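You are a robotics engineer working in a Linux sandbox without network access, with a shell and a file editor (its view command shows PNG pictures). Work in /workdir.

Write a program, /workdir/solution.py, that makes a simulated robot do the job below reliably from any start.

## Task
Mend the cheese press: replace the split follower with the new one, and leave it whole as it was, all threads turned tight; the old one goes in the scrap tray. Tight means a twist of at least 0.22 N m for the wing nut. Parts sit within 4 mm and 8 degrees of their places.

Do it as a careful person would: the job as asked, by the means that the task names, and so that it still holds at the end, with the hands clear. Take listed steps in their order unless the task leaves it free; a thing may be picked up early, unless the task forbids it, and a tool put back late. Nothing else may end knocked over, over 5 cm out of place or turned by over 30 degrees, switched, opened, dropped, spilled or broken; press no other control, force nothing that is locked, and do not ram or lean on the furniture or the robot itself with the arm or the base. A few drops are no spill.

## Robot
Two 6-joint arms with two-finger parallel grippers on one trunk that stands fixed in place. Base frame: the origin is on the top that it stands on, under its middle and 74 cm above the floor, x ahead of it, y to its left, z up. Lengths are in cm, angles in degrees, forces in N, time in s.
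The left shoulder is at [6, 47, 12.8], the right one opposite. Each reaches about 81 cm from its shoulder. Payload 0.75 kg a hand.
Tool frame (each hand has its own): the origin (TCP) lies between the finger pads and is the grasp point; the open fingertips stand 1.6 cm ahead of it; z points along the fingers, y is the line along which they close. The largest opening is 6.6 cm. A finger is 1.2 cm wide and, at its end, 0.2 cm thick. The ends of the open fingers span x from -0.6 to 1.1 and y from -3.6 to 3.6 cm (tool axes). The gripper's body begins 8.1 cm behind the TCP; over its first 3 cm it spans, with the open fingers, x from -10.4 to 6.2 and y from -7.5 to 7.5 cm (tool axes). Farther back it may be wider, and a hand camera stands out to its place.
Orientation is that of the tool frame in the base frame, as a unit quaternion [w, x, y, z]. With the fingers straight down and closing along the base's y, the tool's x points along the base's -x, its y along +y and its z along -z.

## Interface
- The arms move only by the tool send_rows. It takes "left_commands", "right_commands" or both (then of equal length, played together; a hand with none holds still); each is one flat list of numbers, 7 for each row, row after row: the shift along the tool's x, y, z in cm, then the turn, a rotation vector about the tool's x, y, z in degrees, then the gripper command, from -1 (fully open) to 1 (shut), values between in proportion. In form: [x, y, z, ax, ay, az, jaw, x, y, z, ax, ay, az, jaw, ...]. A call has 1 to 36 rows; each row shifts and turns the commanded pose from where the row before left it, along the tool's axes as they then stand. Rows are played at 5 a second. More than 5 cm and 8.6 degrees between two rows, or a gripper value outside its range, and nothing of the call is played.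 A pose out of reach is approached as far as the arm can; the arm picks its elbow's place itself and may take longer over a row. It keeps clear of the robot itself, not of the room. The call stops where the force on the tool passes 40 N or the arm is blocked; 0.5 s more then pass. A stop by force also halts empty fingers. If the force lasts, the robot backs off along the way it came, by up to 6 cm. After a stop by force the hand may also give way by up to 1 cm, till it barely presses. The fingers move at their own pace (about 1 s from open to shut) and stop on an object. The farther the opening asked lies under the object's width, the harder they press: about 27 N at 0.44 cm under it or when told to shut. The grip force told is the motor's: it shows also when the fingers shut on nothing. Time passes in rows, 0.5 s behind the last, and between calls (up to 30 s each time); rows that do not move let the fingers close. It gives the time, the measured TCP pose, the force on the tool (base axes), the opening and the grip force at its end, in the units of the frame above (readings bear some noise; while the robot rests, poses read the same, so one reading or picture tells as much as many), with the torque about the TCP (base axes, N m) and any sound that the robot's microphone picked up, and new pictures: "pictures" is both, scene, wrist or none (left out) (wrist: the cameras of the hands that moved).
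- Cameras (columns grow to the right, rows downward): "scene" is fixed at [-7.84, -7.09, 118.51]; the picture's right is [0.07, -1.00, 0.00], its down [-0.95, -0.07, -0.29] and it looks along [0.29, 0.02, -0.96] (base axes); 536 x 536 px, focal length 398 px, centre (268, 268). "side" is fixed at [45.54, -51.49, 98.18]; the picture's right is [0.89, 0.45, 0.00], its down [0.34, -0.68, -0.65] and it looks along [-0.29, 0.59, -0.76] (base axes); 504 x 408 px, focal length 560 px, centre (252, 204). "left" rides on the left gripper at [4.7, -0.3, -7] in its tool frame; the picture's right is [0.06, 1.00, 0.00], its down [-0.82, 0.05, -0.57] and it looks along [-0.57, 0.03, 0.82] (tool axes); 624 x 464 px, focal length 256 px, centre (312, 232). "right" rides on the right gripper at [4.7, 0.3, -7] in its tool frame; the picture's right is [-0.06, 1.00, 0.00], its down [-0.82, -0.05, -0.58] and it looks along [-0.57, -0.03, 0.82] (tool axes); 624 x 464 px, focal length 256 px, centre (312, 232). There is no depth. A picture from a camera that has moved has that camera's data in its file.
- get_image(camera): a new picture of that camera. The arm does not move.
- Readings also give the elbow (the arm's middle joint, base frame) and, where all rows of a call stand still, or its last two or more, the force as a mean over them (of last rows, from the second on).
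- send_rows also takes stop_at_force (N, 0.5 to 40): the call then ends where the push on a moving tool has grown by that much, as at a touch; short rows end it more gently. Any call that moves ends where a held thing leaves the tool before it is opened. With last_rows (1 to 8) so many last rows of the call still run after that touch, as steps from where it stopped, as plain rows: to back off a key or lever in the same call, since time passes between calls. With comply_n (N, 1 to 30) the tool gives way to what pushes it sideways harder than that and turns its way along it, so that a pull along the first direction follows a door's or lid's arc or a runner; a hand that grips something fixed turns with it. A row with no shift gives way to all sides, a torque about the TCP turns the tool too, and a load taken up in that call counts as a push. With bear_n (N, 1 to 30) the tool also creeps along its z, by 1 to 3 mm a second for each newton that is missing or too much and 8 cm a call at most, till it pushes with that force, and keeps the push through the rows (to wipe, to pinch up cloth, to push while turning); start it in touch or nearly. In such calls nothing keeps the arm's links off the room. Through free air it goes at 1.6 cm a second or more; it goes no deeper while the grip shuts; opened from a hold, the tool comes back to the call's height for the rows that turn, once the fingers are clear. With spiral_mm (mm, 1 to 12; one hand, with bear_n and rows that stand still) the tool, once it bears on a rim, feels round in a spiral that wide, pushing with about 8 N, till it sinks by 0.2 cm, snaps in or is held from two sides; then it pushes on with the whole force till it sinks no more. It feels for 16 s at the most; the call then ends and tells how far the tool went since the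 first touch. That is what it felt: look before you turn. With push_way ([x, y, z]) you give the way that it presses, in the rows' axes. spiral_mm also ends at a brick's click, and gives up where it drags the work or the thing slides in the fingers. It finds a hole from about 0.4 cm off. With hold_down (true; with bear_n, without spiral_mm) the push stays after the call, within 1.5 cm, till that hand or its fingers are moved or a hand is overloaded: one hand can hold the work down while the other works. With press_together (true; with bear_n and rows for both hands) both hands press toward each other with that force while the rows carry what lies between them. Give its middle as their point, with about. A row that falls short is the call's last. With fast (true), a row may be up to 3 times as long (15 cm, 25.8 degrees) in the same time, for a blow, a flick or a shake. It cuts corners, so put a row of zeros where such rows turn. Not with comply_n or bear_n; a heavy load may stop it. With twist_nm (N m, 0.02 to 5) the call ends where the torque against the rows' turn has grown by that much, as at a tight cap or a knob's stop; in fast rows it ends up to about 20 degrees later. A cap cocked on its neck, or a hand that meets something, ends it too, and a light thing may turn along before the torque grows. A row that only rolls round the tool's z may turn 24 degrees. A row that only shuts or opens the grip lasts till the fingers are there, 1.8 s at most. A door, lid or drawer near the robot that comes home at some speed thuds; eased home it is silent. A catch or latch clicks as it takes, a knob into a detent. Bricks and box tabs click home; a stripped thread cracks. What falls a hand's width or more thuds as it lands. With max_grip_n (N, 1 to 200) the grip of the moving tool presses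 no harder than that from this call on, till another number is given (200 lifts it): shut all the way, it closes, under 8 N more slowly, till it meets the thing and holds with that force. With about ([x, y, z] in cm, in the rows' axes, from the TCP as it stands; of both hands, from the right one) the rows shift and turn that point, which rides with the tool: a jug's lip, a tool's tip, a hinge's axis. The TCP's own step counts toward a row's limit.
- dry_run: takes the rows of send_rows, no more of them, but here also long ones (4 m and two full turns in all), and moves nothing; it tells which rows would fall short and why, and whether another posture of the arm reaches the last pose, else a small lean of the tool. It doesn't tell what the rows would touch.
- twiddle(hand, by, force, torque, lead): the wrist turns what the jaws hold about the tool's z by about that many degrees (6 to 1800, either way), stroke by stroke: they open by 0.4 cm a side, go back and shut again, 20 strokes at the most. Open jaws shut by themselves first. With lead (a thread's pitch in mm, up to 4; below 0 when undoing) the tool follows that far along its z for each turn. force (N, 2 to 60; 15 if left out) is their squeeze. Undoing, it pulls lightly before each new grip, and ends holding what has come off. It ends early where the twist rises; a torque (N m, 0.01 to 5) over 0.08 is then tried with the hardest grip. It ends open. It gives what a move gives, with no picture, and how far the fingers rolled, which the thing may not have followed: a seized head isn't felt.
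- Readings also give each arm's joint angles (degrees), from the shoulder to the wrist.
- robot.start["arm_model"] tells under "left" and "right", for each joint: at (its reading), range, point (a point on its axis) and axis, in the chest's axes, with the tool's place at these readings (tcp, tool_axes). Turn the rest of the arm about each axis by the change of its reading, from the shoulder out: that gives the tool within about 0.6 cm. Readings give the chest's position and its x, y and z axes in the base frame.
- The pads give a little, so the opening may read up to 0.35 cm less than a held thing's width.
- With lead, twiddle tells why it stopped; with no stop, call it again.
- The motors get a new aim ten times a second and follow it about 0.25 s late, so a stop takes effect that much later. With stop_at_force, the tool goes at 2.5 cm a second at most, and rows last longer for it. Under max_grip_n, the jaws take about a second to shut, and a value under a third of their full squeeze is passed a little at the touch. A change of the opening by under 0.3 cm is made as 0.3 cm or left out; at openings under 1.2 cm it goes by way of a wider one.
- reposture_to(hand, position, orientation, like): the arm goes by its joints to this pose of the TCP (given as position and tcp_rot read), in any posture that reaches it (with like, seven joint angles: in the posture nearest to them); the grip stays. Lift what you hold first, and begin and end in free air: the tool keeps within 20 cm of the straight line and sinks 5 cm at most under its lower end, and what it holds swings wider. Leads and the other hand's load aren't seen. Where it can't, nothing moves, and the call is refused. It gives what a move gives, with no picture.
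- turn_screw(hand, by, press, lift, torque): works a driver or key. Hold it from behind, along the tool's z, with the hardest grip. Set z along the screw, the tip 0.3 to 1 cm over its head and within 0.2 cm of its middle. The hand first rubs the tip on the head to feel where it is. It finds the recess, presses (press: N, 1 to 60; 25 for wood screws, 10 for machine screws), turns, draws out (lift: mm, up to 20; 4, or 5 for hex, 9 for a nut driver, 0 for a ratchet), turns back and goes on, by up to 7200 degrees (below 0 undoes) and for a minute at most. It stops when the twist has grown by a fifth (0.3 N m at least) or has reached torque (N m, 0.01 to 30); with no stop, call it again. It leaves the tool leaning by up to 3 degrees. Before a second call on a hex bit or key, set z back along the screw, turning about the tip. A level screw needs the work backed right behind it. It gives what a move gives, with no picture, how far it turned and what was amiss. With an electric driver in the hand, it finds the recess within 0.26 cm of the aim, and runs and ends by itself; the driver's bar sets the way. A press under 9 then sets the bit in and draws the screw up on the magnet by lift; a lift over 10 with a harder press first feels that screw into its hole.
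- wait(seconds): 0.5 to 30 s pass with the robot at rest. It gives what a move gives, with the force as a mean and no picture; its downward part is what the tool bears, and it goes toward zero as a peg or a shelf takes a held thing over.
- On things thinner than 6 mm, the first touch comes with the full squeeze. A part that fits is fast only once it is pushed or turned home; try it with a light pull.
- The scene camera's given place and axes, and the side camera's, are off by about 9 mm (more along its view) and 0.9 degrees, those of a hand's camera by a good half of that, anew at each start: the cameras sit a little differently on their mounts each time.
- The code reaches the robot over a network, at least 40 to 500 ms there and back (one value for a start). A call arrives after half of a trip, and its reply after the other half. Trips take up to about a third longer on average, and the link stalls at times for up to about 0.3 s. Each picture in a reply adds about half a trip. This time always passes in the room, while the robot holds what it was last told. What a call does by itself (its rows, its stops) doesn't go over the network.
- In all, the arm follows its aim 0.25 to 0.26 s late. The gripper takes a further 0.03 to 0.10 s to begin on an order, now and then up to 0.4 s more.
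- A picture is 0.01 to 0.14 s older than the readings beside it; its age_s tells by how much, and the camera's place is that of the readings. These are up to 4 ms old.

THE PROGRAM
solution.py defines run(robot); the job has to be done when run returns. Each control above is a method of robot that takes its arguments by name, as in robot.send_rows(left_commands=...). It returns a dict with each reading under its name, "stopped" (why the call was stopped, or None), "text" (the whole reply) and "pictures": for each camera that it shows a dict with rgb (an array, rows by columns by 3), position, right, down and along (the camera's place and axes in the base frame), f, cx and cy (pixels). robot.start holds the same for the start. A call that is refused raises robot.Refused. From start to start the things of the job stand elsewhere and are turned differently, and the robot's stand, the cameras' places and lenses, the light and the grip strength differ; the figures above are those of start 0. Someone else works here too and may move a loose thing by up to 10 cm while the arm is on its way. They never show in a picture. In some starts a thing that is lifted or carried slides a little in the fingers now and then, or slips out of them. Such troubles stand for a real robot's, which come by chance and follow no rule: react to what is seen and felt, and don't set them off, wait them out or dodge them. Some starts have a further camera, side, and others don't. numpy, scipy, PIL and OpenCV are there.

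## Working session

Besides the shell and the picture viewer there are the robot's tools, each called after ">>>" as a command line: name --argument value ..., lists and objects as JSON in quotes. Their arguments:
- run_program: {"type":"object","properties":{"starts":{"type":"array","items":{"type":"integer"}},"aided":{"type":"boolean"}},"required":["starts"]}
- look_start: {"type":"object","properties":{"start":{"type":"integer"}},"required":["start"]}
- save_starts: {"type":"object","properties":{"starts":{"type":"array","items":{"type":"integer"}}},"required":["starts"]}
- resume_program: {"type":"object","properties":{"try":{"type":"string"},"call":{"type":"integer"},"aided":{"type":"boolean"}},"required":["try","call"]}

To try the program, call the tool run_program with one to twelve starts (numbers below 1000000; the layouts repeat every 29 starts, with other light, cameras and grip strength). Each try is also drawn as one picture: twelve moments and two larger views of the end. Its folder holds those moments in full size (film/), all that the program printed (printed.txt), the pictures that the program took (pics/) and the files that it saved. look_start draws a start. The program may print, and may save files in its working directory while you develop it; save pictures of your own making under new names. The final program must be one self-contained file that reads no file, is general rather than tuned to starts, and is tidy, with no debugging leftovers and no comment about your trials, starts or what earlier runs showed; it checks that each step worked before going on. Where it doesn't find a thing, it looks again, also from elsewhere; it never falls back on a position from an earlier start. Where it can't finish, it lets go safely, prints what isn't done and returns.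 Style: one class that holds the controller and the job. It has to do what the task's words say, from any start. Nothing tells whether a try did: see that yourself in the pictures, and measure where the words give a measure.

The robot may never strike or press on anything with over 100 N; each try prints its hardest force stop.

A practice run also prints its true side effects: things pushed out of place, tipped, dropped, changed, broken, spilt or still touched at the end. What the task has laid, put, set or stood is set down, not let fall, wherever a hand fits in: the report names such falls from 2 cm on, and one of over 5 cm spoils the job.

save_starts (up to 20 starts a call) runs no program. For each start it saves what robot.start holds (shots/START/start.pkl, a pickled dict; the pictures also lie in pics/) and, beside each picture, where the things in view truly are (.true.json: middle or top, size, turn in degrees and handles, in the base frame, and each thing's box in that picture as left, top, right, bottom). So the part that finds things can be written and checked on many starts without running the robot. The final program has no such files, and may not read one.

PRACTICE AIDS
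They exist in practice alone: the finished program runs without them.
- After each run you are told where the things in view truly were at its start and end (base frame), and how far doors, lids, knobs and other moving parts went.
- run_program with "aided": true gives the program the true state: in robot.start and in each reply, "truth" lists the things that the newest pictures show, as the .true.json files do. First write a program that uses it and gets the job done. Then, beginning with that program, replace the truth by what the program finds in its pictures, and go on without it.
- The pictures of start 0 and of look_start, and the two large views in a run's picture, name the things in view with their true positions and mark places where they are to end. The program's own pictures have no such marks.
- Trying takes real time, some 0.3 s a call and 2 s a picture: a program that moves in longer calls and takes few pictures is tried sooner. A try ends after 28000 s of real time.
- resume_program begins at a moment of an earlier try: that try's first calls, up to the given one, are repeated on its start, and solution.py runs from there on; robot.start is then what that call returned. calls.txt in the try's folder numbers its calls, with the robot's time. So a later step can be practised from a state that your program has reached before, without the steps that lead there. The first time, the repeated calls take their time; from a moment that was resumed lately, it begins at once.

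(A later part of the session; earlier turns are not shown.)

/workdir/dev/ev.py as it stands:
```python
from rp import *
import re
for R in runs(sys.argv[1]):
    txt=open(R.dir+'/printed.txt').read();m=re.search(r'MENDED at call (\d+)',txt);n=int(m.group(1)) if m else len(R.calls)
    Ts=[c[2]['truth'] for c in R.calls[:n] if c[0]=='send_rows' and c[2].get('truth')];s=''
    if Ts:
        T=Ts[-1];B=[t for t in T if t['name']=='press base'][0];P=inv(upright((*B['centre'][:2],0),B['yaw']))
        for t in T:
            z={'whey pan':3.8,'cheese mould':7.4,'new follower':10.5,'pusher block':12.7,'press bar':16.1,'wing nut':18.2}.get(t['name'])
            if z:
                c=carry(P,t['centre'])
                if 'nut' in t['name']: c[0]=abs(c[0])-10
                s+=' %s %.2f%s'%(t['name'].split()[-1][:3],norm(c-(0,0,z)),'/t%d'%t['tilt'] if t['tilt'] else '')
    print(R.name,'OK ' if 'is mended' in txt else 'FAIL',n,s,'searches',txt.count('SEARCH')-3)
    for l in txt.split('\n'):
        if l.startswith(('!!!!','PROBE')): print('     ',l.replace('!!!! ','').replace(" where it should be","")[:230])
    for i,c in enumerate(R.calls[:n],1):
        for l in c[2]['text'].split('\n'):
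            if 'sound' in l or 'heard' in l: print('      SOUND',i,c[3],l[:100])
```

```bash
cd /workdir; cat src/c_see.py
```

```text
    # ---------------------------------------------------------------- seeing

    def picture(self, camera):
        for hand in HANDS:
            self.nodes[hand].solids = finger_solids(self.arms[hand].opening) if hand == camera else []
        return make_view(camera, self.robot.get_image(camera=camera)["pictures"][camera])

    def project(self, view, points):
        seen = carry(inv(self.pose(view.eye)), points)
        return seen[..., :2] / np.maximum(seen[..., 2:], 1e-3) * view.focal + view.centre

    def rays(self, view, pixels):
        return unit(np.c_[(pixels - view.centre) / view.focal, np.ones(len(pixels))]
                    @ self.pose(view.eye)[:3, :3].T)

    def render(self, view, pixels, names):
        """The distance and tone that the model shows at these pixels; the table lies behind all."""
        eye, ways = self.position(view.eye), self.rays(view, pixels)
        depth, tone = np.full(len(ways), np.inf), np.tile(TONES[0], (len(ways), 1))
        for name in names:
            back = inv(self.pose(name))
            for solid in self.nodes[name].solids:
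                distance, face = strike(solid, carry(back, eye), ways @ back[:3, :3].T, back[:3, 2])
                nearer = distance < depth
                depth[nearer] = distance[nearer]
                shade = SHADES[face[nearer], None] * (solid.colour not in ("black", "brass", "red"))
                tone[nearer] = TONES[list(COLOURS).index(solid.colour)] + shade
        return depth, tone

    def edges(self, view, names, hiding=None, spacing=4):
        """The points of these things' outlines that a view should show."""
        eye = self.position(view.eye)
        points, tangents, owners = [np.zeros((0, 3))], [np.zeros((0, 3))], []
        for name in names:
            pose = self.pose(name)
            for solid in self.nodes[name].solids:
                if solid.traced:
                    point, tangent = outline(solid, carry(inv(pose), eye), spacing / view.focal)
                    points.append(carry(pose, point))
                    tangents.append(tangent @ pose[:3, :3].T)
                    owners += [name] * len(point)
        point, tangent = np.vstack(points), np.vstack(tangents)
        pixel = self.project(view, point)
        normal = unit(self.project(view, point + 0.01 * tangent) - pixel) @ [[0, 1], [-1, 0]]
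        edges = SimpleNamespace(point=point, across=np.cross(tangent, point - eye), pixel=pixel, normal=normal,
                                owner=np.array(owners, str))
        edges = subset(edges, inside(view, pixel))
        probes = np.vstack([edges.pixel + side * edges.normal for side in (0, 1.5, -1.5)])
        depth, tone = self.render(view, probes, hiding or list(self.nodes))
        count = len(edges.pixel)
        edges.step = tone[count:2 * count] - tone[2 * count:]
        shiny = np.isin(edges.owner, (*NUTS, "tray"))[:, None]  # these may look dark or bright
        edges.step -= 0.9 * shiny * edges.step.mean(1, keepdims=True)
        edges.light = np.where(shiny, 0.1, 0.3)  # what light and shade may add to a step
        shown = depth[:count] > norm(edges.point - eye, axis=1) - 0.01
        return subset(edges, shown & (norm(edges.step, axis=1) > 0.15))

    def slopes(self, view, edges):
        """How far each outline point moves across itself, in pixels, for a change in each state."""
        eye = self.pose(view.eye)
        seen = carry(inv(eye), edges.point)
        across = edges.normal * view.focal / seen[:, 2:]
        gradient = np.c_[across, -(across * seen[:, :2]).sum(1) / seen[:, 2]] @ eye[:3, :3].T
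        per_twist = np.c_[gradient, np.cross(edges.point, gradient)]
        slopes = -per_twist @ self.sensitivity(view.eye)
        for name in set(edges.owner):
            own = edges.owner == name
            slopes[own] += per_twist[own] @ self.sensitivity(name)
        return slopes

    def fit(self, view, names=None):
        """Corrects the model by a picture. Returns the share of each thing's outline that was found."""
        names, shares = names or list(self.nodes), defaultdict(float)
        prior, total = inv(self.covariance), np.zeros(len(self.covariance))
        for limit in (14, 8, 5, 3, 3):
            edges = self.edges(view, names)
            if not len(edges.point):
                return shares
            slopes = self.slopes(view, edges)
            reach = np.clip(3 * np.sqrt(((slopes @ self.covariance) * slopes).sum(1)), 3, limit)
            distance, strength = nearest_edges(view, edges, reach)
            miss = distance
            for scale in np.geomspace(1, 0.22, 6):
                weighted = slopes.T * (strength / 4 / (1 + (miss / (scale * reach)) ** 2) ** 2)
                information = weighted @ slopes + prior
                change = np.linalg.solve(information, weighted @ distance - prior @ total)
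                miss = distance - slopes @ change
            self.correct(change)
            total += change
        covariance = inv(information)
        self.covariance = (covariance + covariance.T) / 2
        found = (strength > 0) & (abs(miss) < 1.5)
        for name in map(str, set(edges.owner)):
            own = np.isin(edges.owner, self.family(name))
            shares[name] = self.share(view, name, subset(edges, own), found[own])
        return shares

    def share(self, view, name, edges, found):
        """How much of a thing's outline was found: of the edges across its length or of those
        along it, whichever is less. Edges count for little if their colours are wrong."""
        contrast = np.minimum(norm(edges.step, axis=1, keepdims=True), 0.8)
        weights = contrast * unit(edges.across @ self.pose(name)[:3, :2]) ** 2
        overall = (found @ weights).sum() / (weights.sum() + 2)
        return min(*(found @ weights + 1.5 * overall) / (weights.sum(0) + 1.5),
                   2.2 * likeness(view, edges, edges.pixel[None], 2.5)[0])

    def lock_on(self, view, names, moves):
        """Tries many rigid moves of an outline, and lets the filter account for the best one."""
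        edges = self.edges(view, names, spacing=10)
        if len(edges.point) < 10:
            return
        pixels = self.project(view, np.array([carry(move, edges.point) for move in moves]))
        distance = ((pixels[likeness(view, edges, pixels, 3).argmax()] - edges.pixel) * edges.normal).sum(1)
        slopes = self.slopes(view, edges)
        self.correct(np.linalg.solve(slopes.T @ slopes + 100 * inv(self.covariance), slopes.T @ distance))

    def supported(self, name):
        """Whether a part can lie where the model has it: borne up round its middle, and not inside anything."""
        pose, heights, rim = self.pose(name), self.heights(name), self.footprint(name)
        points = carry(pose, np.vstack([rim, rim + (0, 0, PARTS[name].height)]))
        floor, props = (look_up(change(heights, 3), points) for change in (ndimage.grey_erosion, ndimage.grey_dilation))
        levers = (points - points.mean(0))[points[:, 2] < props + 0.7] @ unit(lattice(*[steps(1, 1)] * 2, [0])).T
        return (points[:, 2] > floor - 0.7).all() and (levers > -1).any(0).all()

    def match(self, view, name):
        """Fits the model, and tells how well a thing shows: not at all, if its place is unsure or can't be."""
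        share, slot = self.fit(view)[name], self.nodes[name].slot
        likely = self.covariance[slot, slot].trace() < 25 and (name not in self.fallen or self.supported(name))
        return Match(share * likely, self.position(name), self.snapshot())

    def search(self, view, name, poses, shifts, deviations, hiding=None):
        """Tries a thing in each of these poses with each of these shifts, and fits the model from
        the likeliest ones. Returns the best match."""
        node, before, scores, matches = self.nodes[name], self.snapshot(), [], []
        back, step = inv(self.pose(node.parent)), norm(np.diff(shifts, axis=0), axis=1).min()
        gap = max(0.7 * step * view.focal / norm(poses[0][:3, 3] - self.position(view.eye)), 2.5)
        for pose in poses:
            self.place(name, node.parent, back @ pose, deviations)
            edges = self.edges(view, self.family(name), hiding, spacing=6)
            edges = subset(edges, slice(None, None, len(edges.point) // 90 + 1))
            pixels = self.project(view, edges.point + shifts[:, None])
            scores.append(likeness(view, edges, pixels, gap) if len(edges.point) > 5 else np.zeros(len(shifts)))
        scores = np.array(scores) * (1 - 0.15 * norm(shifts, axis=1) / norm(shifts, axis=1).max())
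        for _ in range(6):
            i, j = np.unravel_index(scores.argmax(), scores.shape)
            scores[:, norm(shifts - shifts[j], axis=1) < 4 * step] = 0
            self.place(name, node.parent, back @ rigid(shifts[j]) @ poses[i], deviations)
            matches.append(self.match(view, name))
            self.restore(before)
        return max(matches, key=first)

    def refit(self, view, name):
        """Fits the model with more play for one thing."""
        self.loosen(name, spread((0.3, 0.3, 0.01), (0.05, 0.05, 50 / LENGTHS[name])))
        return self.match(view, name)

    def search_nearby(self, view, name):
        """Searches for a thing that may have shifted a little where it stands, or slid in the fingers."""
        pose, parent = self.pose(name), self.nodes[name].parent
        pivot, turns = rigid(pose[:3, 3]), steps(10, 1) * (40 / LENGTHS[name]) if name in SYMMETRIES else [0]
        if parent in HANDS:
            shifts, deviations = lattice([0], [0], steps(1.5, 0.15)), spread((0.15, 0.15, 0.4), (1, 1, 6))
            if name == "bar":
                pivot = self.pose(parent) @ rigid(FINGERTIP - (0, 0, 0.6), (90 * DEG, 0, 0))
        else:
            shifts, deviations = lattice(steps(2, 0.2), steps(2, 0.2), [0]), spread((1, 1, 0.03), (0.1, 0.1, 8))
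        poses = [pivot @ upright((0, 0, 0), turn) @ inv(pivot) @ pose for turn in turns]
        return self.search(view, name, poses, shifts, deviations)

    def find(self, view, name, point, extent):
        """Seeks a thing up to `extent` from a point. One that fell may lie on others, lean, or have toppled."""
        before, fallen, yaw = self.snapshot(), name in self.fallen, yaw_of(self.pose(name))
        span = steps(extent, min(LENGTHS[name] / 12.5, 0.8))
        places = (*point[:2], 0) + lattice(span, span, [0])
        places[:, 2] = look_up(ndimage.grey_opening(self.heights(name), 3), places.round())
        twins = [self.position(nut) for nut in NUTS if nut != name]
        places = places[inside(view, self.project(view, places)) & (places[:, 2] < (STUD_TOP if fallen else 1))
                        & ((norm(places[:, None] - twins, axis=2) > 3).all(1) | (name not in NUTS))]
        if len(places) < 10:
            return Match(0, point, before)
        guesses = [(np.eye(4), (0.02, 0.02))]
        if fallen:
            guesses += [(pose, (0.02, 0.02)) for pose in PARTS[name].toppled]
            guesses += [(np.eye(4), PARTS[name].tilts)] if PARTS[name].tilts else []
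        middle, matches, self.nodes[name].parent = np.median(places, 0), [], None
        for pose, tilts in guesses:
            period = SYMMETRIES.get(name, 0) if abs(pose[2, 2]) > 0.9 else 360
            poses = [upright(middle, yaw + turn) @ pose for turn in steps(period / 2, 7.5 if LENGTHS[name] > 6 else 15)]
            match = self.search(view, name, poses, places - middle, spread((10, 10, max(tilts) / 8), (*tilts, 10)),
                                self.family(name))
            doubt = 0.15 if name == "bar" and matches else 0  # any long edge may pass for a toppled bar
            matches.append(match._replace(share=match.share - doubt))
        self.restore(before)
        return max(matches, key=first)

    def recognise(self, view, names):
        """Brings the model up to date by a picture. Returns those of the things that it doesn't show."""
        for name in ("base", "tray", *PARTS):
            if self.nodes[name].parent is None:
                self.loosen(name, spread((0.1, 0.1, 0.001), (0.001, 0.001, 0.4)))
            elif self.nodes[name].parent in HANDS:
                self.loosen(name, spread((0.03, 0.03, 0.15), (0.5, 0.5, 20 / LENGTHS[name])))
        if self.held(self.hand):  # a load may nudge what lies loose in the press
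            for name in ("mould", "new follower"):
                self.loosen(name, spread((0.06, 0.06, 0.001), 0.001))
        before = self.snapshot()
        shares, model = self.fit(view), self.snapshot()
        weakest = min(names, key=lambda name: shares[name])
        held = self.nodes[weakest].parent in HANDS
        for enough, remedy in ((SURE, self.refit), (SURE if held else FOUND, self.search_nearby)):
            if shares[weakest] < enough:
                self.restore(before)
                share, _, other = remedy(view, weakest)
                if share > max(shares[weakest] + 0.1, FOUND):
                    shares[weakest], model = share, other
        missing = [name for name in names if shares[name] < SEEN]
        self.restore(before if missing else model)
        return missing

    def sight(self, hand, *names):
        """Takes a picture, and makes sure that it shows these things where they should be."""
        missing = self.recognise(self.picture(hand), names)
        self.lost = self.lost.difference(names).union(missing)
        if missing:
            raise Setback(f"the {missing[0]} isn't seen where it should be")
```

```bash
cd /workdir; cat src/e_move.py
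```

```text
    # ---------------------------------------------------------------- moving

    def held(self, hand):
        return next((name for name in PARTS if self.nodes[name].parent == hand), None)

    def send(self, hand, moves, **options):
        """Plays rows of shift and turn with the present grip. Returns why they were stopped, or None."""
        self.hand, arm, stopped = hand, self.arms[hand], None
        rows = [[*move, arm.jaw] for move in moves]
        while rows and not stopped:
            commands, rows = np.ravel(rows[:36]).tolist(), rows[36:]
            stopped = self.read(self.robot.send_rows(**{hand + "_commands": commands}, **options))["stopped"]
        if stopped:
            arm.lag = np.zeros(6)
        name = self.held(hand)
        if name and arm.opening < min(PARTS[name].width, PARTS[name].height) - 0.9:
            self.drop(name)
            raise Setback(f"the {name} slipped out of the fingers")
        return stopped

    def drop(self, name):
        """Guesses where a part that left the fingers has fallen: into its seat, or else on the table."""
        pose, local = self.pose(name), inv(self.pose("base")) @ self.pose(name)
        if norm((local[:3, 3] - self.seat(name))[:2]) < 12:
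            self.place(name, "base", upright(self.seat(name), yaw_of(local)), spread((0.1, 0.1, 0.01), 0.1))
        else:
            self.place(name, None, upright(pose[:3, 3] * (1, 1, 0), yaw_of(pose)), spread(1, 10))
        self.lost.add(name)
        self.fallen.add(name)

    def grip(self, hand, opening):
        arm = self.arms[hand]
        jaw = 1 - 2 * opening / FULL_OPENING
        if jaw != arm.jaw:
            arm.jaw = jaw
            self.send(hand, np.zeros((2, 6)))

    def wrist(self, hand):
        """How far the hand is rolled from the middle of its range, counter-clockwise from above."""
        arm = self.arms[hand]
        return to_polar(arm.shoulder, self.forward(hand, arm.angles)[0])[3]

    def roll(self, hand, angle, pace=22.5, **options):
        """Turns the hand about its fingers, counter-clockwise from above."""
        angle = np.clip(self.wrist(hand) + angle, -ROLL_LIMIT, ROLL_LIMIT) - self.wrist(hand)
        count = int(abs(angle) / pace) + 1
        return self.send(hand, [(0, 0, 0, 0, 0, -angle / count)] * count, **options)

    def follow(self, hand, poses):
        """Leads the tool through these poses. Until it is there, each joint's aim runs ahead by
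        what friction holds it back."""
        arm = self.arms[hand]
        stiction = STICTION * [1, norm((poses[-1][:3, 3] - arm.shoulder)[:2]) / 38, 1, 1, 1, 1]
        angles, lead = arm.angles, np.clip(arm.lag, -stiction, stiction) / 2
        aims = [angles + lead]
        for pose in poses:
            goal = self.inverse(hand, pose @ inv(self.nodes[hand].local), angles + arm.errors) - arm.errors
            angles, lead = goal, np.clip(lead + 8 * (goal - angles), -stiction, stiction)
            aims.append(angles + lead)
        arm.lag = angles - arm.angles
        aims = [self.forward(hand, aim)[0] for aim in (*aims, aims[-1], angles)]
        moves = [inv(a) @ b for a, b in zip(aims, aims[1:])]
        moves = np.array([np.r_[move[:3, 3], turn_of(move) / DEG] for move in moves])
        pieces = 1 + np.maximum(norm(moves[:, :3], axis=1) // 4.8, norm(moves[:, 3:], axis=1) // 8.4).astype(int)
        return self.send(hand, np.repeat(moves / pieces[:, None], pieces, axis=0))

    def path(self, hand, corners, pace):
        """Poses `pace` apart through these polar corners."""
        way = []
        for a, b in zip(corners, corners[1:]):
            radius, azimuth, height, roll, *tilt = b - a
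            length = norm([radius, azimuth * DEG * max(a[0], b[0]), height])
            swing = abs(azimuth) * np.sin(max(norm(a[4:]), norm(b[4:])) * DEG)
            count = int(max(length / pace, (norm([azimuth + roll, *tilt]) + swing) / 7)) + 1
            way += list(np.linspace(a, b, count + 1)[1:])
        return [from_polar(self.arms[hand].shoulder, self.within_reach(hand, polar)) for polar in way]

    def within_reach(self, hand, polar):
        """A polar pose, leaning no farther than the wrist bends and no higher than the arm reaches."""
        shoulder, polar = self.arms[hand].shoulder, np.r_[polar[:5], min(polar[5], 42 - polar[2])]
        wrist = carry(from_polar(shoulder, polar), (0, 0, -HAND_LENGTH)) - shoulder
        highest = np.sqrt(max((WRIST_REACH + 0.3) ** 2 - wrist[:2] @ wrist[:2], 100))
        return polar - [0, 0, shortfall(highest, wrist[2]), 0, 0, 0]

    def move(self, hand, goal, pace=2.5):
        shoulder = self.arms[hand].shoulder
        corners = [to_polar(shoulder, self.pose(hand)), to_polar(shoulder, goal)]
        return self.follow(hand, self.path(hand, corners, pace))

    def rise(self, hand, height, pace=2.5):
        self.move(hand, raised(self.pose(hand), height), pace)

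    def lower(self, hand, goal):
        """Sinks to a goal, or until the load rests, in short steps that are each steered anew."""
        start = (self.pose(hand) - goal)[2, 3]
        for height in np.linspace(start, 0, int(max(start, 0) + 1.9))[1:]:
            self.move(hand, raised(goal, height), 0.35)
            if (self.pose(hand) - goal)[2, 3] > height + 0.5 or self.arms[hand].force[2] > CONTACT_FORCE:
                return

    def settle(self, hand, goal, tolerance, lever=3.0):
        """Moves in free air until the fingertips, and points `lever` to either side of them, are
        within `tolerance` of their goal (in height, within 0.15)."""
        points = FINGERTIP + lattice((-lever, lever), [0], [0])
        for _ in range(9):
            gaps = carry(goal, points) - carry(self.pose(hand), points)
            if norm(gaps[:, :2], axis=1).max() < tolerance and abs(gaps[:, 2]).max() < 0.15:
                return
            if self.move(hand, goal, 1.5) or self.arms[hand].force[2] > CONTACT_FORCE:
                break
        if abs(self.position(hand) - goal[:3, 3]).max() > tolerance + 0.25:
            raise Setback(f"the {hand} hand met something")

    def travel(self, hand, goal):
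        """Goes up, across and down, by the shortest way that keeps hand and load clear."""
        shoulder, name = self.arms[hand].shoulder, self.held(hand)
        room, pace = self.room(name), 2.5 if name else 3.2
        points = FINGERTIP + lattice([0], (-3.5, 0, 3.5), [0])
        if name:
            points = np.vstack([points, carry(self.nodes[name].local, self.footprint(name))])
        start, end = to_polar(shoulder, self.pose(hand)), to_polar(shoulder, goal)
        ways = []
        for height, radius in itertools.product(np.arange(max(start[2], end[2]), 38, 3), (np.inf, 42, 30)):
            a, b = (np.r_[polar[:2], height, polar[3:]] for polar in (start, end))
            drawn_in = [np.r_[radius, polar[1:]] for polar in (a, b) if polar[0] > radius]
            corners = [self.within_reach(hand, polar) for polar in (a, *drawn_in, b)]
            poses = self.path(hand, corners, pace)
            gaps = self.clearance(hand, np.array(poses), room, points)
            ways.append(((shortfall(gaps, 4) ** 3).sum() + (len(poses) + height) / 10, corners))
        corners = min(ways, key=first)[1] if ways else []
        stopped = self.follow(hand, self.path(hand, [start, *corners, self.within_reach(hand, end)], pace))
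        if stopped or norm((self.pose(hand) - goal)[:2, 3]) > 2.5:
            raise Setback(f"the {hand} hand was held up on its way")

    def rest(self, hand):
        goal = rigid(self.arms[hand].shoulder + REST) @ FINGERS_DOWN
        if norm((self.pose(hand) - goal)[:3, 3]) > 4:
            self.travel(hand, goal)

    def reach(self, hand, goal):
        """Travels once the other hand is out of the way."""
        self.rest(HANDS[hand == "left"])
        self.travel(hand, goal)
```

```bash
cd /workdir; cat src/f_job.py
```

```text
    # --------------------------------------------------------------- finding

    def calibrate_camera(self, hand):
        """Finds how a hand's camera sits on its mount, from the fingers in its picture."""
        self.grip(hand, FULL_OPENING)
        for turn in (0, 60, -120):
            self.rest(hand)
            self.roll(hand, turn)
            view, before = self.picture(hand), self.snapshot()
            shifts = lattice(steps(1.8, 0.15), steps(1.8, 0.15), steps(1.8, 0.25)) @ self.pose(view.eye)[:3, :3].T
            self.lock_on(view, [hand], [rigid(shift) for shift in shifts])
            if self.fit(view, [hand])[hand] > SURE:
                return
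            self.restore(before)
        raise Unfinished(f"the {hand} hand's camera doesn't show its fingers")

    def calibrate_arm(self, hand, name):
        """Finds an arm's joint errors by looking at a known thing from two sides."""
        turns, looks = lattice(steps(10, 0.8), steps(10, 0.8), steps(6, 3)) * DEG, 0
        for _, pose in self.vantages(self.position(name), hands=[hand]):
            self.reach(hand, pose)
            view, before = self.picture(hand), self.snapshot()
            eye = self.pose(view.eye)
            self.lock_on(view, list(SOLIDS), [eye @ rigid(turn=turn) @ inv(eye) for turn in turns])
            if self.fit(view)[name] < SURE:
                self.restore(before)
            elif (looks := looks + 1) == 2:
                break
        if not looks:
            self.lost.add(name)
            raise Setback(f"the {hand} hand's camera doesn't show the {name}")

    def look_for(self, name, hand, pose, point, extent):
        """The best match for a lost thing as seen from a pose: where it was, or else near a point."""
        self.grip(hand, FULL_OPENING)
        self.reach(hand, pose)
        self.loosen(hand + " arm", JOINT_ERROR / 8)
        view = self.picture(hand)
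        elsewhere = self.find(view, name, point, extent)
        if name in self.fallen and self.nodes[name].parent is None:
            return elsewhere
        nearby = self.search_nearby(view, name)
        return nearby if nearby.share > max(FOUND, elsewhere.share - 0.15) else elsewhere

    def seek(self, name):
        """Looks for a thing round its last place, then all over the table. Checks each glimpse from close by."""
        if self.nodes[name].parent == "base":
            self.seek("base")
        here, close = self.position(name), CLOSE_UP if name in PARTS else OVERVIEW
        areas = [(here, 13, close), (here, 20, OVERVIEW), *((middle, 24, OVERVIEW) for middle in QUARTERS)]
        for point, extent, height in areas:
            for vantage in self.vantages(point, height):
                glimpse = self.look_for(name, *vantage, point, extent)
                for closer in self.vantages(glimpse.point, close)[:2] if glimpse.share > SEEN else []:
                    match = self.look_for(name, *closer, glimpse.point, 5)
                    if match.share > FOUND and match.share + glimpse.share > SURE + SEEN:
                        self.restore(match.model)
                        self.lost.discard(name)
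                        self.misses.clear()
                        return
        raise Unfinished(f"the {name} can't be found")

    def survey(self):
        """Finds the press, the tray and the new follower, calibrates the arms and maps the table."""
        for hand in HANDS:
            self.insist(self.calibrate_camera, hand)
        view = self.picture("scene")
        for name, seat in SEATS.items():
            if name != "new follower":
                play = spread((0.06, 0.06, 0.02), (0.05, 0.05, 5 if name in NUTS else 0.3))
                self.place(name, "base", rigid(seat), play)
        for name in ("base", "tray", "new follower"):
            self.place(name, None, rigid((*QUARTERS[0], 0)), spread(1, 1))
            match = self.find(view, name, np.mean(QUARTERS, 0), 44)
            if match.share > FOUND:
                self.restore(match.model)
            else:
                self.insist(self.seek, name)
        hands = sorted(HANDS, key=lambda hand: norm(self.position("base") - self.arms[hand].shoulder))
        for hand, name in zip(hands, ("base", "tray")):
            self.insist(self.calibrate_arm, hand, name)
        self.insist(self.rest, hands[1])
        self.chart(self.picture(camera) for camera in ("scene", *HANDS))
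        self.reserve()

    def reserve(self):
        """Keeps room on the table for the big parts before the small ones are put down."""
        before = self.snapshot()
        for name in (*NUTS, "bar", "block"):
            self.nodes[name].solids = []
        self.route("split follower", "tray")
        self.restore(before)
        self.route("bar", "table")

    # ------------------------------------------------------------- wing nuts

    def seat(self, name):
        """A part's place on the press."""
        return np.add(SEATS[name], (0, 0, THREAD_PITCH * np.clip(self.turns.get(name, 0), 0, THREAD_TURNS)))

    def heading(self, hand):
        return yaw_of(self.pose(hand) @ FINGERS_DOWN)

    def over_nut(self, nut, heading):
        """The tool's pose for turning a nut: its roll axis lies along the stud."""
        tips = 0.6 - 0.025 * np.clip(self.turns[nut], 0, THREAD_TURNS)
        return stance(carry(self.pose("base"), self.seat(nut) + (0, 0, tips)), heading) @ rigid((FINGERTIP[0], 0, 0))

    def straddle(self, nut, way):
        """Sets open fingers on both sides of a nut's hub, ready to turn it this way.
        Returns the hand and the heading at which its strokes end."""
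        hand, middle = self.window(nut)
        self.grip(hand, FULL_OPENING)
        self.reach(hand, raised(self.over_nut(nut, middle), 4.5))
        self.sight(hand, "base", nut)
        turn = np.clip(wrap(yaw_of(self.pose(nut)) - middle + way * 20, 180) - way * 20, -90, 90)
        self.roll(hand, turn)
        self.sight(hand, "base", nut)
        self.settle(hand, raised(self.over_nut(nut, middle + turn), 1.2), 0.3)
        self.sight(hand, "base", nut)
        self.settle(hand, self.over_nut(nut, middle + turn), 0.08)
        return hand, middle + way * 90

    def stroke(self, hand, nut, way, end, angle):
        """Grips a nut and turns it by `angle`, or up to the heading `end`. Returns whether it came tight."""
        hub = (0, 0, FINGERTIP[2])
        self.grip(hand, 0)
        if not 1.35 < self.arms[hand].opening < 2.4:
            raise Setback(f"the fingers missed the hub of the {nut}")
        start, point = self.wrist(hand), carry(self.pose(hand), hub)
        angle = min(angle, wrap(way * (end - self.heading(hand)) - 90) + 90)
        torque, pace = (JAM_TORQUE, 22.5) if way > 0 else (TIGHT_TORQUE, 22.5 if self.turns[nut] > 0.9 else 7)
        tight = self.roll(hand, way * angle, pace, twist_nm=torque)
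        if tight:
            tight = self.roll(hand, start + way * (angle + 8) - self.wrist(hand), 3, twist_nm=torque)
        turned = self.wrist(hand) - start
        self.turns[nut] += turned / 360
        if abs(turned) > 150:  # the hand has swung round the stud, which shows where that is
            shift = (point + carry(self.pose(hand), hub)) / 2 - carry(self.pose("base"), SEATS[nut])
            self.nodes["base"].local = rigid(shift * (0.6, 0.6, 0)) @ self.pose("base")
        yaw = self.heading(hand) - way * 14 - yaw_of(self.pose("base"))
        self.place(nut, "base", upright(self.seat(nut), yaw), spread((0.02, 0.02, 0.03), (0.1, 0.1, 12)))
        self.grip(hand, FULL_OPENING)
        return bool(tight)

    def wind_back(self, hand, nut, way, end):
        """Rolls the open fingers back round a nut for the next stroke."""
        self.settle(hand, self.over_nut(nut, self.heading(hand)), 0.5)
        if self.roll(hand, wrap(end - way * 90 - self.heading(hand)) - way * 90, twist_nm=0.3):
            raise Setback(f"the fingers caught beside the {nut}")
        self.settle(hand, self.over_nut(nut, self.heading(hand)), 0.12)

    def turn_nut(self, nut, way, turns):
        """Undoes a nut (way 1) or does it up (-1), in half-turn strokes, until it is so many turns
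        backed off. Returns whether it came tight first."""
        hand, end = self.straddle(nut, way)
        for _ in range(4 * int(THREAD_TURNS)):
            tight = self.stroke(hand, nut, way, end, 360 * max(way * (turns - self.turns[nut]), 0))
            if tight or way * (turns - self.turns[nut]) < 0.05:
                self.rise(hand, 4)
                self.sight(hand, "base", nut)
                return tight
            self.wind_back(hand, nut, way, end)
        raise Setback(f"the {nut} doesn't turn")

    def remove_nut(self, nut):
        if self.nodes[nut].parent == "base" and nut not in self.fallen:
            self.turns[nut] = min(self.turns[nut], THREAD_TURNS - 0.6)
            if self.turn_nut(nut, 1, THREAD_TURNS + 0.4):
                raise Setback(f"the {nut} jams")
        self.bring(nut, "table")
        self.turns[nut] = THREAD_TURNS

    def run_down(self, nut, turns=-0.03):
        """Turns a nut down to the bar. Returns whether it came tight there."""
        tight = self.turn_nut(nut, -1, turns)
        if tight and self.turns[nut] > 1:
            raise Setback(f"the {nut} binds before it is down")
        return tight

    def tighten(self, nut):
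        if not self.run_down(nut, min(self.turns[nut], 0) - 1.5):
            raise Setback(f"the {nut} doesn't come tight")

    # -------------------------------------------------------------- carrying

    def take(self, name, plan):
        """Grips a part as planned and lifts it clear."""
        part, node, hand = PARTS[name], self.nodes[name], plan.hold.hand
        grasp, toppled = partial(self.grasp, name, plan.hold), self.toppled(name)
        self.misses.append(grasp())
        self.grip(hand, part.opening)
        self.reach(hand, raised(grasp(), 7))
        self.sight(hand, name)
        if self.move(hand, raised(grasp(), part.height - part.tips + (2.2 if toppled else 0.7))):
            raise Setback(f"the {hand} hand met something")
        self.sight(hand, name)
        self.settle(hand, grasp(), 0.1)
        self.grip(hand, 0)
        if abs(self.arms[hand].opening - (min(part.width, part.height) if toppled else part.width)) > 0.6:
            raise Setback(f"the fingers missed the {name}")
        self.misses.clear()
        self.loosen(name, spread((0.12, 0.15, 0.01), (0.1, 0.1, 40 / part.length)))
        self.sight(hand, name)
        plan.local = plan.local @ self.tipping(name, plan.hold)
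        origin, start = SimpleNamespace(final=False, parent=node.parent, local=node.local), self.pose(hand)
        self.targets = [plan, plan, origin]
        self.fallen.discard(name)
        self.hand_on(name, hand, spread(0.06, 1.5))
        if origin.parent == "base":
            self.rise(hand, part.entry + 1.5 - self.position(name)[2], 0.5)
            if "base" in self.recognise(self.picture(hand), ["base", name]) or self.position(name)[2] < part.entry:
                self.lower(hand, start)
                self.hand_on(name, "base", spread(0.3, 5))
                raise Setback(f"the {name} doesn't come off")
        else:
            self.rise(hand, 2, 0.5)

    def carrying(self, name, parent, local, height):
        """The tool's pose that has the held part at a height over this pose, and the fingertips no lower."""
        place = raised(self.pose(parent) @ local, height)
        pose, floor = place @ inv(self.nodes[name].local), place[2, 3] if parent else height
        return raised(pose, shortfall(carry(pose, FINGERTIP)[2], floor + 0.1))

    def insert(self, name, local):
        """Starts the held part into the press. Where it catches, tries a little to each side."""
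        part, hand = PARTS[name], self.nodes[name].parent
        goal, entry = partial(self.carrying, name, "base", local), part.entry - local[2, 3]
        self.reach(hand, self.beside(hand, goal(entry + 1.8)))
        self.sight(hand, name, "base")
        self.settle(hand, goal(entry + 0.7), 0.12)
        self.sight(hand, name)
        for x, y in ((0, 0), (0.15, 0), (-0.15, 0), (0, 0.15), (0, -0.15), (0.3, 0), (-0.3, 0)):
            self.settle(hand, goal(entry + 0.3) @ rigid((x, y, 0)), 0.06, 10 if name == "bar" else 1)
            self.lower(hand, goal(entry - 0.6) @ rigid((x, y, 0)))
            self.sight(hand, name)
            if carry(self.pose(name), self.footprint(name))[:, 2].max() < part.entry - 0.15:
                return
        raise Setback(f"the {name} doesn't go into the press")

    def put(self, name, parent, local):
        """Sets the held part down at a pose on the press, in the tray or on the table, and lets go."""
        part, hand, goal = PARTS[name], self.nodes[name].parent, partial(self.carrying, name, parent, local)
        if parent == "base":
            self.insert(name, local)
        else:
            self.reach(hand, goal(3.5))
            self.sight(hand, name, parent or name)
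        unguided = parent == "base" and part.round  # no stud centres these parts
        for play in (0.13, 0.2, TOLERANCE):
            if unguided:
                self.lower(hand, goal(0.4))
                self.settle(hand, goal(0.4), 0.08, 1)
            self.lower(hand, goal(-0.1))
            self.sight(hand, name)
            if self.sits(name, parent, local, play if unguided else TOLERANCE):
                break
        else:
            raise Setback(f"the {name} doesn't go down into its place")
        self.hand_on(name, parent, spread(0.15, 2))
        self.assume(name, local, spread((10, 10, 0.05), (0.2, 0.2, 90)))
        self.grip(hand, part.opening)
        self.rise(hand, part.height - part.tips + 2, 1.5)
        if tilt_of(local) > 5:  # it tips over from there
            self.drop(name)
            self.seek(name)
        else:
            self.sight(hand, name)

    def sits(self, name, parent, local, play):
        """Whether a part is down and level at this pose; on the press, no more than `play` aside."""
        gap = inv(self.pose(parent) @ local) @ self.pose(name)
        aside, above = (play, TOLERANCE) if parent == "base" else (2, 0.6)
        return norm(gap[:2, 3]) < aside and gap[2, 3] < above and tilt_of(gap) < 4 + 30 / PARTS[name].length

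    def bring(self, name, goal):
        """Takes a part from wherever it is to its goal, in as many stages as that needs."""
        for _ in range(ATTEMPTS):
            if self.nodes[name].parent not in HANDS:
                plan = self.route(name, goal)
                if not plan:
                    break
                self.take(name, plan)
            target, self.targets = self.targets[0], self.targets[1:] or self.targets
            self.put(name, target.parent, target.local)
            self.spots.pop(name, None)
            if target.final:
                return
        raise Unfinished(f"the {name} can't be brought to the {goal}")

    # --------------------------------------------------------------- the job

    def back_off(self):
        if not self.held(self.hand):
            self.grip(self.hand, FULL_OPENING)
        self.rise(self.hand, 4, 1)

    def insist(self, step, *arguments):
        """Carries out a step. After a setback, backs off, finds what is lost and has another go."""
        trouble = None
        for _ in range(ATTEMPTS):
            try:
                if trouble:
                    self.back_off()
                    for name in [] if self.held(self.hand) else sorted(self.lost):
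                        self.seek(name)
                return step(*arguments)
            except Setback as setback:
                trouble = str(setback)
                print(f"Setback: {trouble}.")
        raise Unfinished(trouble)

    def inspect(self):
        """Looks the press over, and takes the hands away."""
        names = ("new follower", "block", "bar", *NUTS)
        for hand, pose in self.vantages(self.position("base"))[:1]:
            self.reach(hand, pose)
            self.sight(hand, "base", "bar")
        for hand in HANDS:
            self.rest(hand)
        for name in names:
            if not self.sits(name, "base", rigid(SEATS[name]), TOLERANCE):
                raise Unfinished(f"the {name} isn't in its place")

    def let_go(self):
        """Lowers whatever is held until it rests, opens the fingers and takes the hands away."""
        hand, name = self.hand, self.held(self.hand)
        with suppress(Setback):
            if name:
                self.lower(hand, raised(self.pose(hand), -self.position(name)[2]))
                self.hand_on(name, None, spread(0.15, 2))
        with suppress(Setback):
            self.back_off()
            self.rest(hand)

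    def mend(self):
        tasks = [
            ("find the press, the tray and the new follower", self.survey),
            *((f"take off the {nut}", self.remove_nut, nut) for nut in NUTS),
            *((f"take off the {name}", self.bring, name, "table") for name in ("bar", "block")),
            ("put the split follower in the scrap tray", self.bring, "split follower", "tray"),
            *((f"fit the {name}", self.bring, name, "press") for name in ("new follower", "block", "bar", NUTS[0])),
            ("run the first nut down", self.run_down, NUTS[0]),
            ("fit the second nut", self.bring, NUTS[1], "press"),
            *((f"tighten the {nut}", self.tighten, nut) for nut in reversed(NUTS)),
            ("make sure that the second nut is still tight", self.tighten, NUTS[1]),
            ("look the press over", self.inspect),
        ]
        for done, (_, step, *arguments) in enumerate(tasks):
            try:
                self.insist(step, *arguments)
            except (Unfinished, self.robot.Refused) as reason:
                print(f"Stopped, as {reason}. Not done: {'; '.join(task[0] for task in tasks[done:])}.")
                self.let_go()
                return
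        print("The press is mended.")


def run(robot):
    PressMender(robot).mend()
```

```bash
cd /workdir; cat src/d_map.py; ls dev; cat dev/build.sh
```

```text
    # -------------------------------------------------------------- planning

    def chart(self, views):
        """Maps the table top, and what else stands on it, by the wood's colour."""
        shape, distance = MAP_SHAPE[:2], ndimage.distance_transform_edt
        table, foreign, framed = np.zeros((3, *shape), bool)
        sure = (norm(MAP_POINTS - self.position("base"), axis=1) < 20).reshape(shape)
        for view in views:
            eye, pixels = self.position(view.eye), self.project(view, MAP_POINTS)
            frame = inside(view, pixels) & (norm(MAP_POINTS - eye, axis=1) < 1.35 * eye[2])
            framed |= (frame & np.isinf(self.render(view, pixels, ["mast"])[0])).reshape(shape)
            shown = frame & np.isinf(self.render(view, pixels, self.nodes)[0])
            shown = ndimage.binary_erosion(shown.reshape(shape), iterations=2, border_value=1)
            warmth = sample(view.tones, pixels.reshape(*shape, 2)) @ [1, 0, -1]
            if (shown & sure).sum() > 30:
                warmth /= np.percentile(warmth[shown & sure], 65)
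                table |= ndimage.binary_opening(shown & (warmth > 0.8) & (warmth < 1.5), np.ones((4, 4)))
                patches = ndimage.label(table)[0]
                table &= np.bincount(patches.ravel())[patches] > 100
                foreign |= shown & (warmth < 0.55)
                sure = table
        hull = cv2.convexHull(cv2.findNonZero(table.astype(np.uint8)))
        top = cv2.fillConvexPoly(np.zeros(shape, np.uint8), hull, 1)
        clutter = morph(morph(top & foreign & ~table, cv2.MORPH_CLOSE, 3), cv2.MORPH_OPEN, 5)
        clutter |= ndimage.binary_dilation(clutter, iterations=20, mask=foreign & ~table)
        clutter |= ~framed & (distance(clutter == 0) < distance(~table))  # it may go on out of sight
        clutter = morph(clutter, cv2.MORPH_CLOSE, 17)
        wall = (top == 0) & (MAP_POINTS[:, 0] < -12).reshape(shape)  # there may be one behind the table
        depth = norm(MAP_POINTS, axis=1).reshape(shape)
        heights = np.interp(depth - depth[clutter > 0].min(initial=depth.max()), (0, BOARD_DEPTH), BOARD_HEIGHTS)
        self.table, self.clutter = top > clutter, np.where(wall, MAP_SHAPE[2], heights * clutter)

    def heights(self, without):
        """How high things stand over each cell of the table, one of them left out."""
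        left_out = ("mast", *self.family(without)) if without else ("mast",)
        heights, sky = self.clutter.flatten(), np.array([0, 0, 1e4])
        for name in SOLIDS:
            back = inv(self.pose(name))
            near = np.flatnonzero((norm(carry(back, MAP_POINTS)[:, :2], axis=1) < 16) | (name == "stand"))
            for solid in self.nodes[name].solids if name not in left_out else []:
                for corner in lattice((-0.25, 0.25), (-0.25, 0.25), [0]):
                    ways = unit(MAP_POINTS[near] + corner - sky)
                    distance = strike(solid, carry(back, sky), ways @ back[:3, :3].T, back[:3, 2])[0]
                    heights[near] = np.maximum(heights[near], sky[2] + distance * ways[:, 2])
        return heights.reshape(MAP_SHAPE[:2])

    def room(self, without):
        """How near obstacles come to each cell of the workspace, or to the way down to it. The robot
        itself keeps the hands off its shoulders, so a smaller gap will do there."""
        heights, cells = self.heights(without), MAP_CORNER + np.moveaxis(np.indices(MAP_SHAPE), 0, -1)
        heights[:, [0, -1]] = np.inf  # there may be walls beyond the shoulders
        gaps = [ndimage.distance_transform_edt(cells[..., 2] > heights[..., None] + 0.5),
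                norm(carry(inv(self.pose("mast")), cells)[..., :2], axis=-1) - MAST_RADIUS]
        for offsets in (cells - arm.shoulder for arm in self.arms.values()):
            gaps.append(2.5 * np.maximum(norm(offsets[..., :2], axis=-1) - SHOULDER_RADIUS, offsets[..., 2]))
        return np.minimum.accumulate(np.min(gaps, 0).clip(0)[..., ::-1], 2)[..., ::-1].copy()

    @staticmethod
    def footprint(name):
        """Points on the rim of a part's foot, and its middle."""
        part = PARTS[name]
        points = lattice(np.linspace(-0.5, 0.5, 9), (-0.5, 0, 0.5), [0])
        return (unit(points) / 2 if part.round else points) * (part.length, part.breadth, 0)

    def clearance(self, hand, poses, room, load=()):
        """How near the hand, its arm and these further points come to anything, at each pose."""
        shoulder = self.arms[hand].shoulder
        (wrist,), core, skin = (np.einsum("nij,pj->pni", poses[:, :3, :3], points) + poses[:, :3, 3]
                                for points in ([(0, 0, -HAND_LENGTH)], HAND_CORE, [*HAND_OUTLINE, *load]))
        half = (wrist - shoulder) / 2
        upward = unit([0, 0, 1] - unit(half) * unit(half)[:, 2:])
        bend = upward * np.sqrt(np.maximum(LINK_LENGTH ** 2 - (half ** 2).sum(1, keepdims=True), 0))
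        links = [shoulder + (1 + t) * half + (1 - abs(t)) * bend for t in np.linspace(-0.5, 1, 10)]
        return np.minimum(look_up(room, skin).min(0), look_up(room, np.r_[core, links]).min(0) - LINK_RADIUS)

    def strain(self, hand, pose, room, rise, shifts=((0, 0, 0),)):
        """How awkward it is to work with the tool in this pose and `rise` above it, for each shift."""
        poses = np.tile(pose, (len(shifts), 1, 1))
        poses[:, :3, 3] += shifts
        wrists = carry(pose, (0, 0, -HAND_LENGTH)) + shifts - self.arms[hand].shoulder
        gap, reach = self.clearance(hand, poses, room), norm(wrists + (0, 0, rise), axis=1)
        azimuth, lean = bearing(wrists.T), tilt_of(pose @ FINGERS_DOWN)
        roll = abs(wrap(yaw_of(pose @ FINGERS_DOWN) - azimuth)) + lean
        slack = np.min([(WRIST_REACH - reach) / 3, (167 - roll) / 10, (160 - abs(azimuth)) / 15, gap - 0.3], 0)
        finger_gap = look_up(room, carry(pose, FINGER_OUTLINE)[:, None] + shifts).min(0)
        cost = (shortfall(13, abs(reach - 36)) ** 2 / 25 + (roll / 100) ** 4 + (azimuth / 140) ** 4
                + lean / 3 + (lean / 20) ** 6 + 8 * shortfall(slack, 1) ** 2
                + shortfall(gap, 5) ** 3 / 2 + 100 * shortfall(finger_gap, 1))
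        return np.where(slack > 0, cost, np.inf)

    def toppled(self, name):
        return tilt_of(self.pose(name)) > 50

    def holds(self, name, toppled):
        """The ways to hold a part: the hand, its heading to the part, its lean as it grips, and the
        tilts that it needs room for where it lets go, the first being the one in which it does."""
        headings, skews = CIRCLE if PARTS[name].round else (0, 180), (0, 45, -45) if name in NUTS else [0]
        if not toppled:
            ways = [(heading + skew, lean, [(lean, 0)], abs(skew) / 3)
                    for heading, skew, lean in itertools.product(headings, skews, LEANS)]
        elif name == "bar":  # let go aslant, it tips over
            ways = [(heading, 0, [(0, bank)], 0) for heading in (90, 270) for bank in (BANK, -BANK)]
        else:  # so does the block, which is first moved to where there is room for that, if need be
            inverted, swings = tilt_of(self.pose(name)) > 135, [(SWING, 0), (-SWING, 0)]
            leans = {heading: SWING if heading >= 180 else -SWING for heading in (CIRCLE if inverted else (0, 180))}
            ways = [(heading, lean, [(-lean, 0), (lean, 0)], 0) for heading, lean in leans.items()]
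            ways += [(heading, lean, [(lean, 0), *swings], 40) for heading in range(0, 360, 90) for lean in LEANS]
        return [Hold(hand, *way) for hand in HANDS for way in ways]

    def grasp(self, name, hold):
        """The tool's pose for gripping a part where it now is."""
        part, pose = PARTS[name], self.pose(name)
        if not self.toppled(name):
            return pose @ stance((0, 0, part.tips), hold.heading, hold.lean)
        middle, beyond = carry(pose, (0, 0, part.height / 2)), 0.6 if part.round else -0.2
        return stance(middle, bearing(pose[:3, 2]) + hold.heading, hold.lean) @ rigid((0, 0, beyond))

    def tipping(self, name, hold):
        """How a part will stand on its spot as the hand lets go."""
        part = PARTS[name]
        pose = stance((0, 0, 0), hold.heading, *hold.tilts[0]) @ inv(self.grasp(name, hold)) @ self.pose(name)
        pose[:3, 3] = 0, 0, part.breadth / 2 * norm(pose[:2, 2]) + part.height * max(-pose[2, 2], 0)
        return pose

    def route(self, name, goal):
        """Chooses how to hold a part and where to put it, for its goal: the "press", the "tray" or
        the "table". Where no hold serves well all the way, that is a spot on the table to go on from."""
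        part, room, toppled = PARTS[name], self.room(name), self.toppled(name)
        home, seat = ("tray", (0, 0, TRAY_FLOOR)) if goal == "tray" else ("base", self.seat(name))
        spots, crowding = self.free_spots(name)
        points = {home: carry(self.pose(home), [seat]), None: spots}
        yaws = {home: [yaw_of(self.pose(home))] if name == "bar" else CIRCLE, None: CIRCLE}
        rises = defaultdict(lambda: 6, base=part.entry + 1.5 - SEATS[name][2])

        @lru_cache(None)
        def strain(parent, hand, heading, tilt):
            return self.strain(hand, stance((0, 0, part.tips), heading, *tilt), room, rises[parent], points[parent])

        def strains(parent, hold):
            return np.array([sum(strain(parent, hold.hand, (yaw + hold.heading) % 360, tilt) for tilt in hold.tilts)
                             for yaw in yaws[parent]])

        onward = np.min([strains(None, hold) + strains(home, hold).min() for hold in self.holds(name, False)], 0)
        extras = {None: 10 + crowding + onward, home: np.inf if toppled or goal == "table" else 0}
        plan, least = None, np.inf
        for hold in self.holds(name, toppled):
            grasp = self.grasp(name, hold)
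            take = hold.cost + self.strain(hold.hand, grasp, room, rises[self.nodes[name].parent])
            take += 10 * sum(norm(turn_of(inv(miss) @ grasp)) < 25 * DEG for miss in self.misses)
            for parent, extra in extras.items():
                costs = take + strains(parent, hold) + extra
                if costs.min(initial=np.inf) < least:
                    least, (i, j) = costs.min(), np.unravel_index(costs.argmin(), costs.shape)
                    local = inv(self.pose(parent)) @ upright(points[parent][j], yaws[parent][i])
                    final = parent == home or goal == "table" and not toppled
                    plan = SimpleNamespace(hold=hold, parent=parent, local=local, final=final)
        if plan and plan.parent is None:
            self.spots[name] = plan.local
        return plan

    def free_spots(self, name):
        """Points on the table, and how crowded or near its edge the part would lie there at each heading."""
        free = self.table & (self.heights(name) < 0.3)
        for other, pose in self.spots.items():
            if other != name:
                extent = np.array([PARTS[other].length, PARTS[other].breadth]) / 2
                free &= (abs(carry(inv(pose), MAP_POINTS)[:, :2]) > extent).any(1).reshape(free.shape)
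        margins = ndimage.distance_transform_edt(free)
        points = MAP_POINTS[(margins.ravel() > 3) & (MAP_POINTS.sum(1) % 2 == 0)]
        rims = [carry(upright((0, 0, 0), yaw), self.footprint(name)) for yaw in CIRCLE]
        margin = np.array([look_up(margins, points[:, None] + rim).min(1) for rim in rims])
        brink = look_up(ndimage.distance_transform_edt(self.table | (self.clutter > 0)), points)
        cost = (0.7 * shortfall(margin, 5.5) ** 2 + shortfall(brink, 6 + 2 * PARTS[name].height) ** 2 / 12
                + norm(points - self.position("base"), axis=1) / 15)
        return points, np.where(margin > 1.5, cost, np.inf)

    def window(self, nut):
        """The hand for a nut, and the middle heading of the half turn that is least in the way of things."""
        room, options, blocked = self.room(nut), [], 300
        for hand, roll in itertools.product(HANDS, steps(75, 7.5)):
            heading = bearing(carry(self.pose("base"), SEATS[nut]) - self.arms[hand].shoulder) + roll
            costs = [self.strain(hand, self.over_nut(nut, heading + turn), room, 3)[0] for turn in steps(90, 15)]
            options.append((np.minimum(costs, blocked).mean(), hand, heading))
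        cost, hand, heading = min(options)
        if cost > blocked / 2:
            raise Unfinished(f"the {nut} is out of reach")
        return hand, heading

    def beside(self, hand, pose):
        """A pose a little to the freer side of this one, where the load doesn't hide its place."""
        poses = np.array([pose @ rigid((0, side, 0)) for side in (3, -3)])
        gaps = np.minimum(self.clearance(hand, poses, self.room(self.held(hand))), 3)
        return poses[(gaps - norm(poses[:, :3, 3] - self.arms[hand].shoulder, axis=1) / 10).argmax()]

    def vantages(self, point, lowest=OVERVIEW, hands=HANDS):
        """Up to four hands and poses from which to look down on a point from different sides."""
        room, options, chosen = self.room(None), [], {}
        for heading, distance, height in itertools.product(CIRCLE, (4, 11, 18, 25), range(lowest, OVERVIEW + 1, 5)):
            pose = upright((*point[:2], height), heading) @ stance((-distance, 0, 0), 0)
            cost = (distance + height) / 4 + shortfall(look_up(room, carry(pose, [FINGERTIP]))[0], 8) ** 2
            options += [(cost + self.strain(hand, pose, room, 0)[0], hand, heading, pose) for hand in hands]
        for cost, hand, heading, pose in sorted(options, key=first):
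            if np.isfinite(cost) and all(abs(wrap(heading - other)) > 40 for other in chosen):
                chosen[heading] = hand, pose
        return list(chosen.values())[:4]

bm.py
bm2.py
bm3.py
bm4.py
build.sh
carry.py
ch.py
chg.py
crops.py
dl.sh
dr.py
ds.py
ds2.py
ds3.py
e1.py
e2.py
e3.py
e4.py
ed.py
ev.py
exp_base.py
fd.py
fing0.py
fing1.py
harness.py
inh.py
lf.py
lp.py
lv.py
mkres.py
mont.py
mould.py
nutlog.py
off.py
ov.py
pl.py
plot.py
q.py
q2.py
rp.py
show.sh
st.py
sv.py
sv2.py
sv3.py
t0.py
t1.py
t10.py
t11.py
t12.py
t13.py
t14.py
t15.py
t16.py
t17.py
t18.py
t2.py
t20.py
t3.py
t4.py
t5.py
t6.py
t7.py
t8.py
t9.py
tl.py
tq.py
tx.py
unused.py
v0.py
worst.py
x1.py
x2.py
x3.py
x4.py
x5.py
x6.py
xr.py
#!/bin/bash
cd /workdir
cat src/[a-z]_*.py > solution.py
[ "$1" = final ] || cat dev/harness.py >> solution.py
python3 -c "import solution" && rm -rf __pycache__
```

```bash
cd /workdir/dev; export OMP_NUM_THREADS=1; python3 ev.py '033*'; ls ../runs | tail -30
```

```text
033_start1001 OK  631  pan 0.00 mou 0.00 fol 0.14 blo 0.10 bar 0.14 nut 0.09 nut 0.06 searches 10
      Setback 318 the new follower slipped out of the fingers
033_start1006 FAIL 329  pan 0.00 mou 0.00 fol 35.98 blo 32.27 bar 24.28 nut 22.91 nut 27.37 searches 2
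      Setback 276 the right hand met something
      Setback 285 the right hand met something
      Setback 296 the right hand met something
      Setback 306 the right hand met something
      Setback 316 the right hand met something
      Setback 325 the right hand met something
      Unfinished 325 the right hand met something
033_start1008 OK  630  pan 0.10 mou 0.10 fol 0.14 blo 0.10 bar 0.22 nut 0.10 nut 0.08 searches 16
      Setback 275 the new follower isn't seen
033_start1013 FAIL 327  pan 0.30 mou 0.64 fol 28.41 blo 33.55 bar 26.75 nut 31.06 nut 22.65 searches 37
      Setback 254 the split follower slipped out of the fingers
      Setback 269 the split follower isn't seen
      Setback 286 the split follower isn't seen
      Setback 297 the split follower isn't seen
      Setback 313 the right hand met something
      Setback 323 the fingers missed the split follower
      Unfinished 323 the fingers missed the split follower
      SOUND 317 take/reach/rest/travel heard: thud
033_start1015 OK  570  pan 0.00 mou 0.10 fol 0.14 blo 0.10 bar 0.10 nut 0.03 nut 0.03 searches 1
033_start1016 OK  626  pan 0.00 mou 0.00 fol 0.10 blo 0.10 bar 0.10 nut 0.08 nut 0.03 searches 7
      Setback 496 the second nut isn't seen
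033_start1018 OK  623  pan 0.00 mou 0.00 fol 0.00 blo 0.10 bar 0.14 nut 0.09 nut 0.02 searches 4
033_start1021 OK  595  pan 0.00 mou 0.10 fol 0.14 blo 0.10 bar 0.14 nut 0.06 nut 0.09 searches 4
033_start1023 OK  578  pan 0.00 mou 0.10 fol 0.00 blo 0.10 bar 0.10 nut 0.08 nut 0.07 searches 5
031_start123
031_start126
031_start127
031_start130
031_start133
031_start135
031_start143
031_start155
031_start184
032_start1001
032_start1002
032_start1003
032_start1004
032_start1005
032_start1006
032_start1007
032_start1008
032_start1009
032_start1010
032_start1011
032_start1012
033_start1001
033_start1006
033_start1008
033_start1013
033_start1015
033_start1016
033_start1018
033_start1021
033_start1023
```

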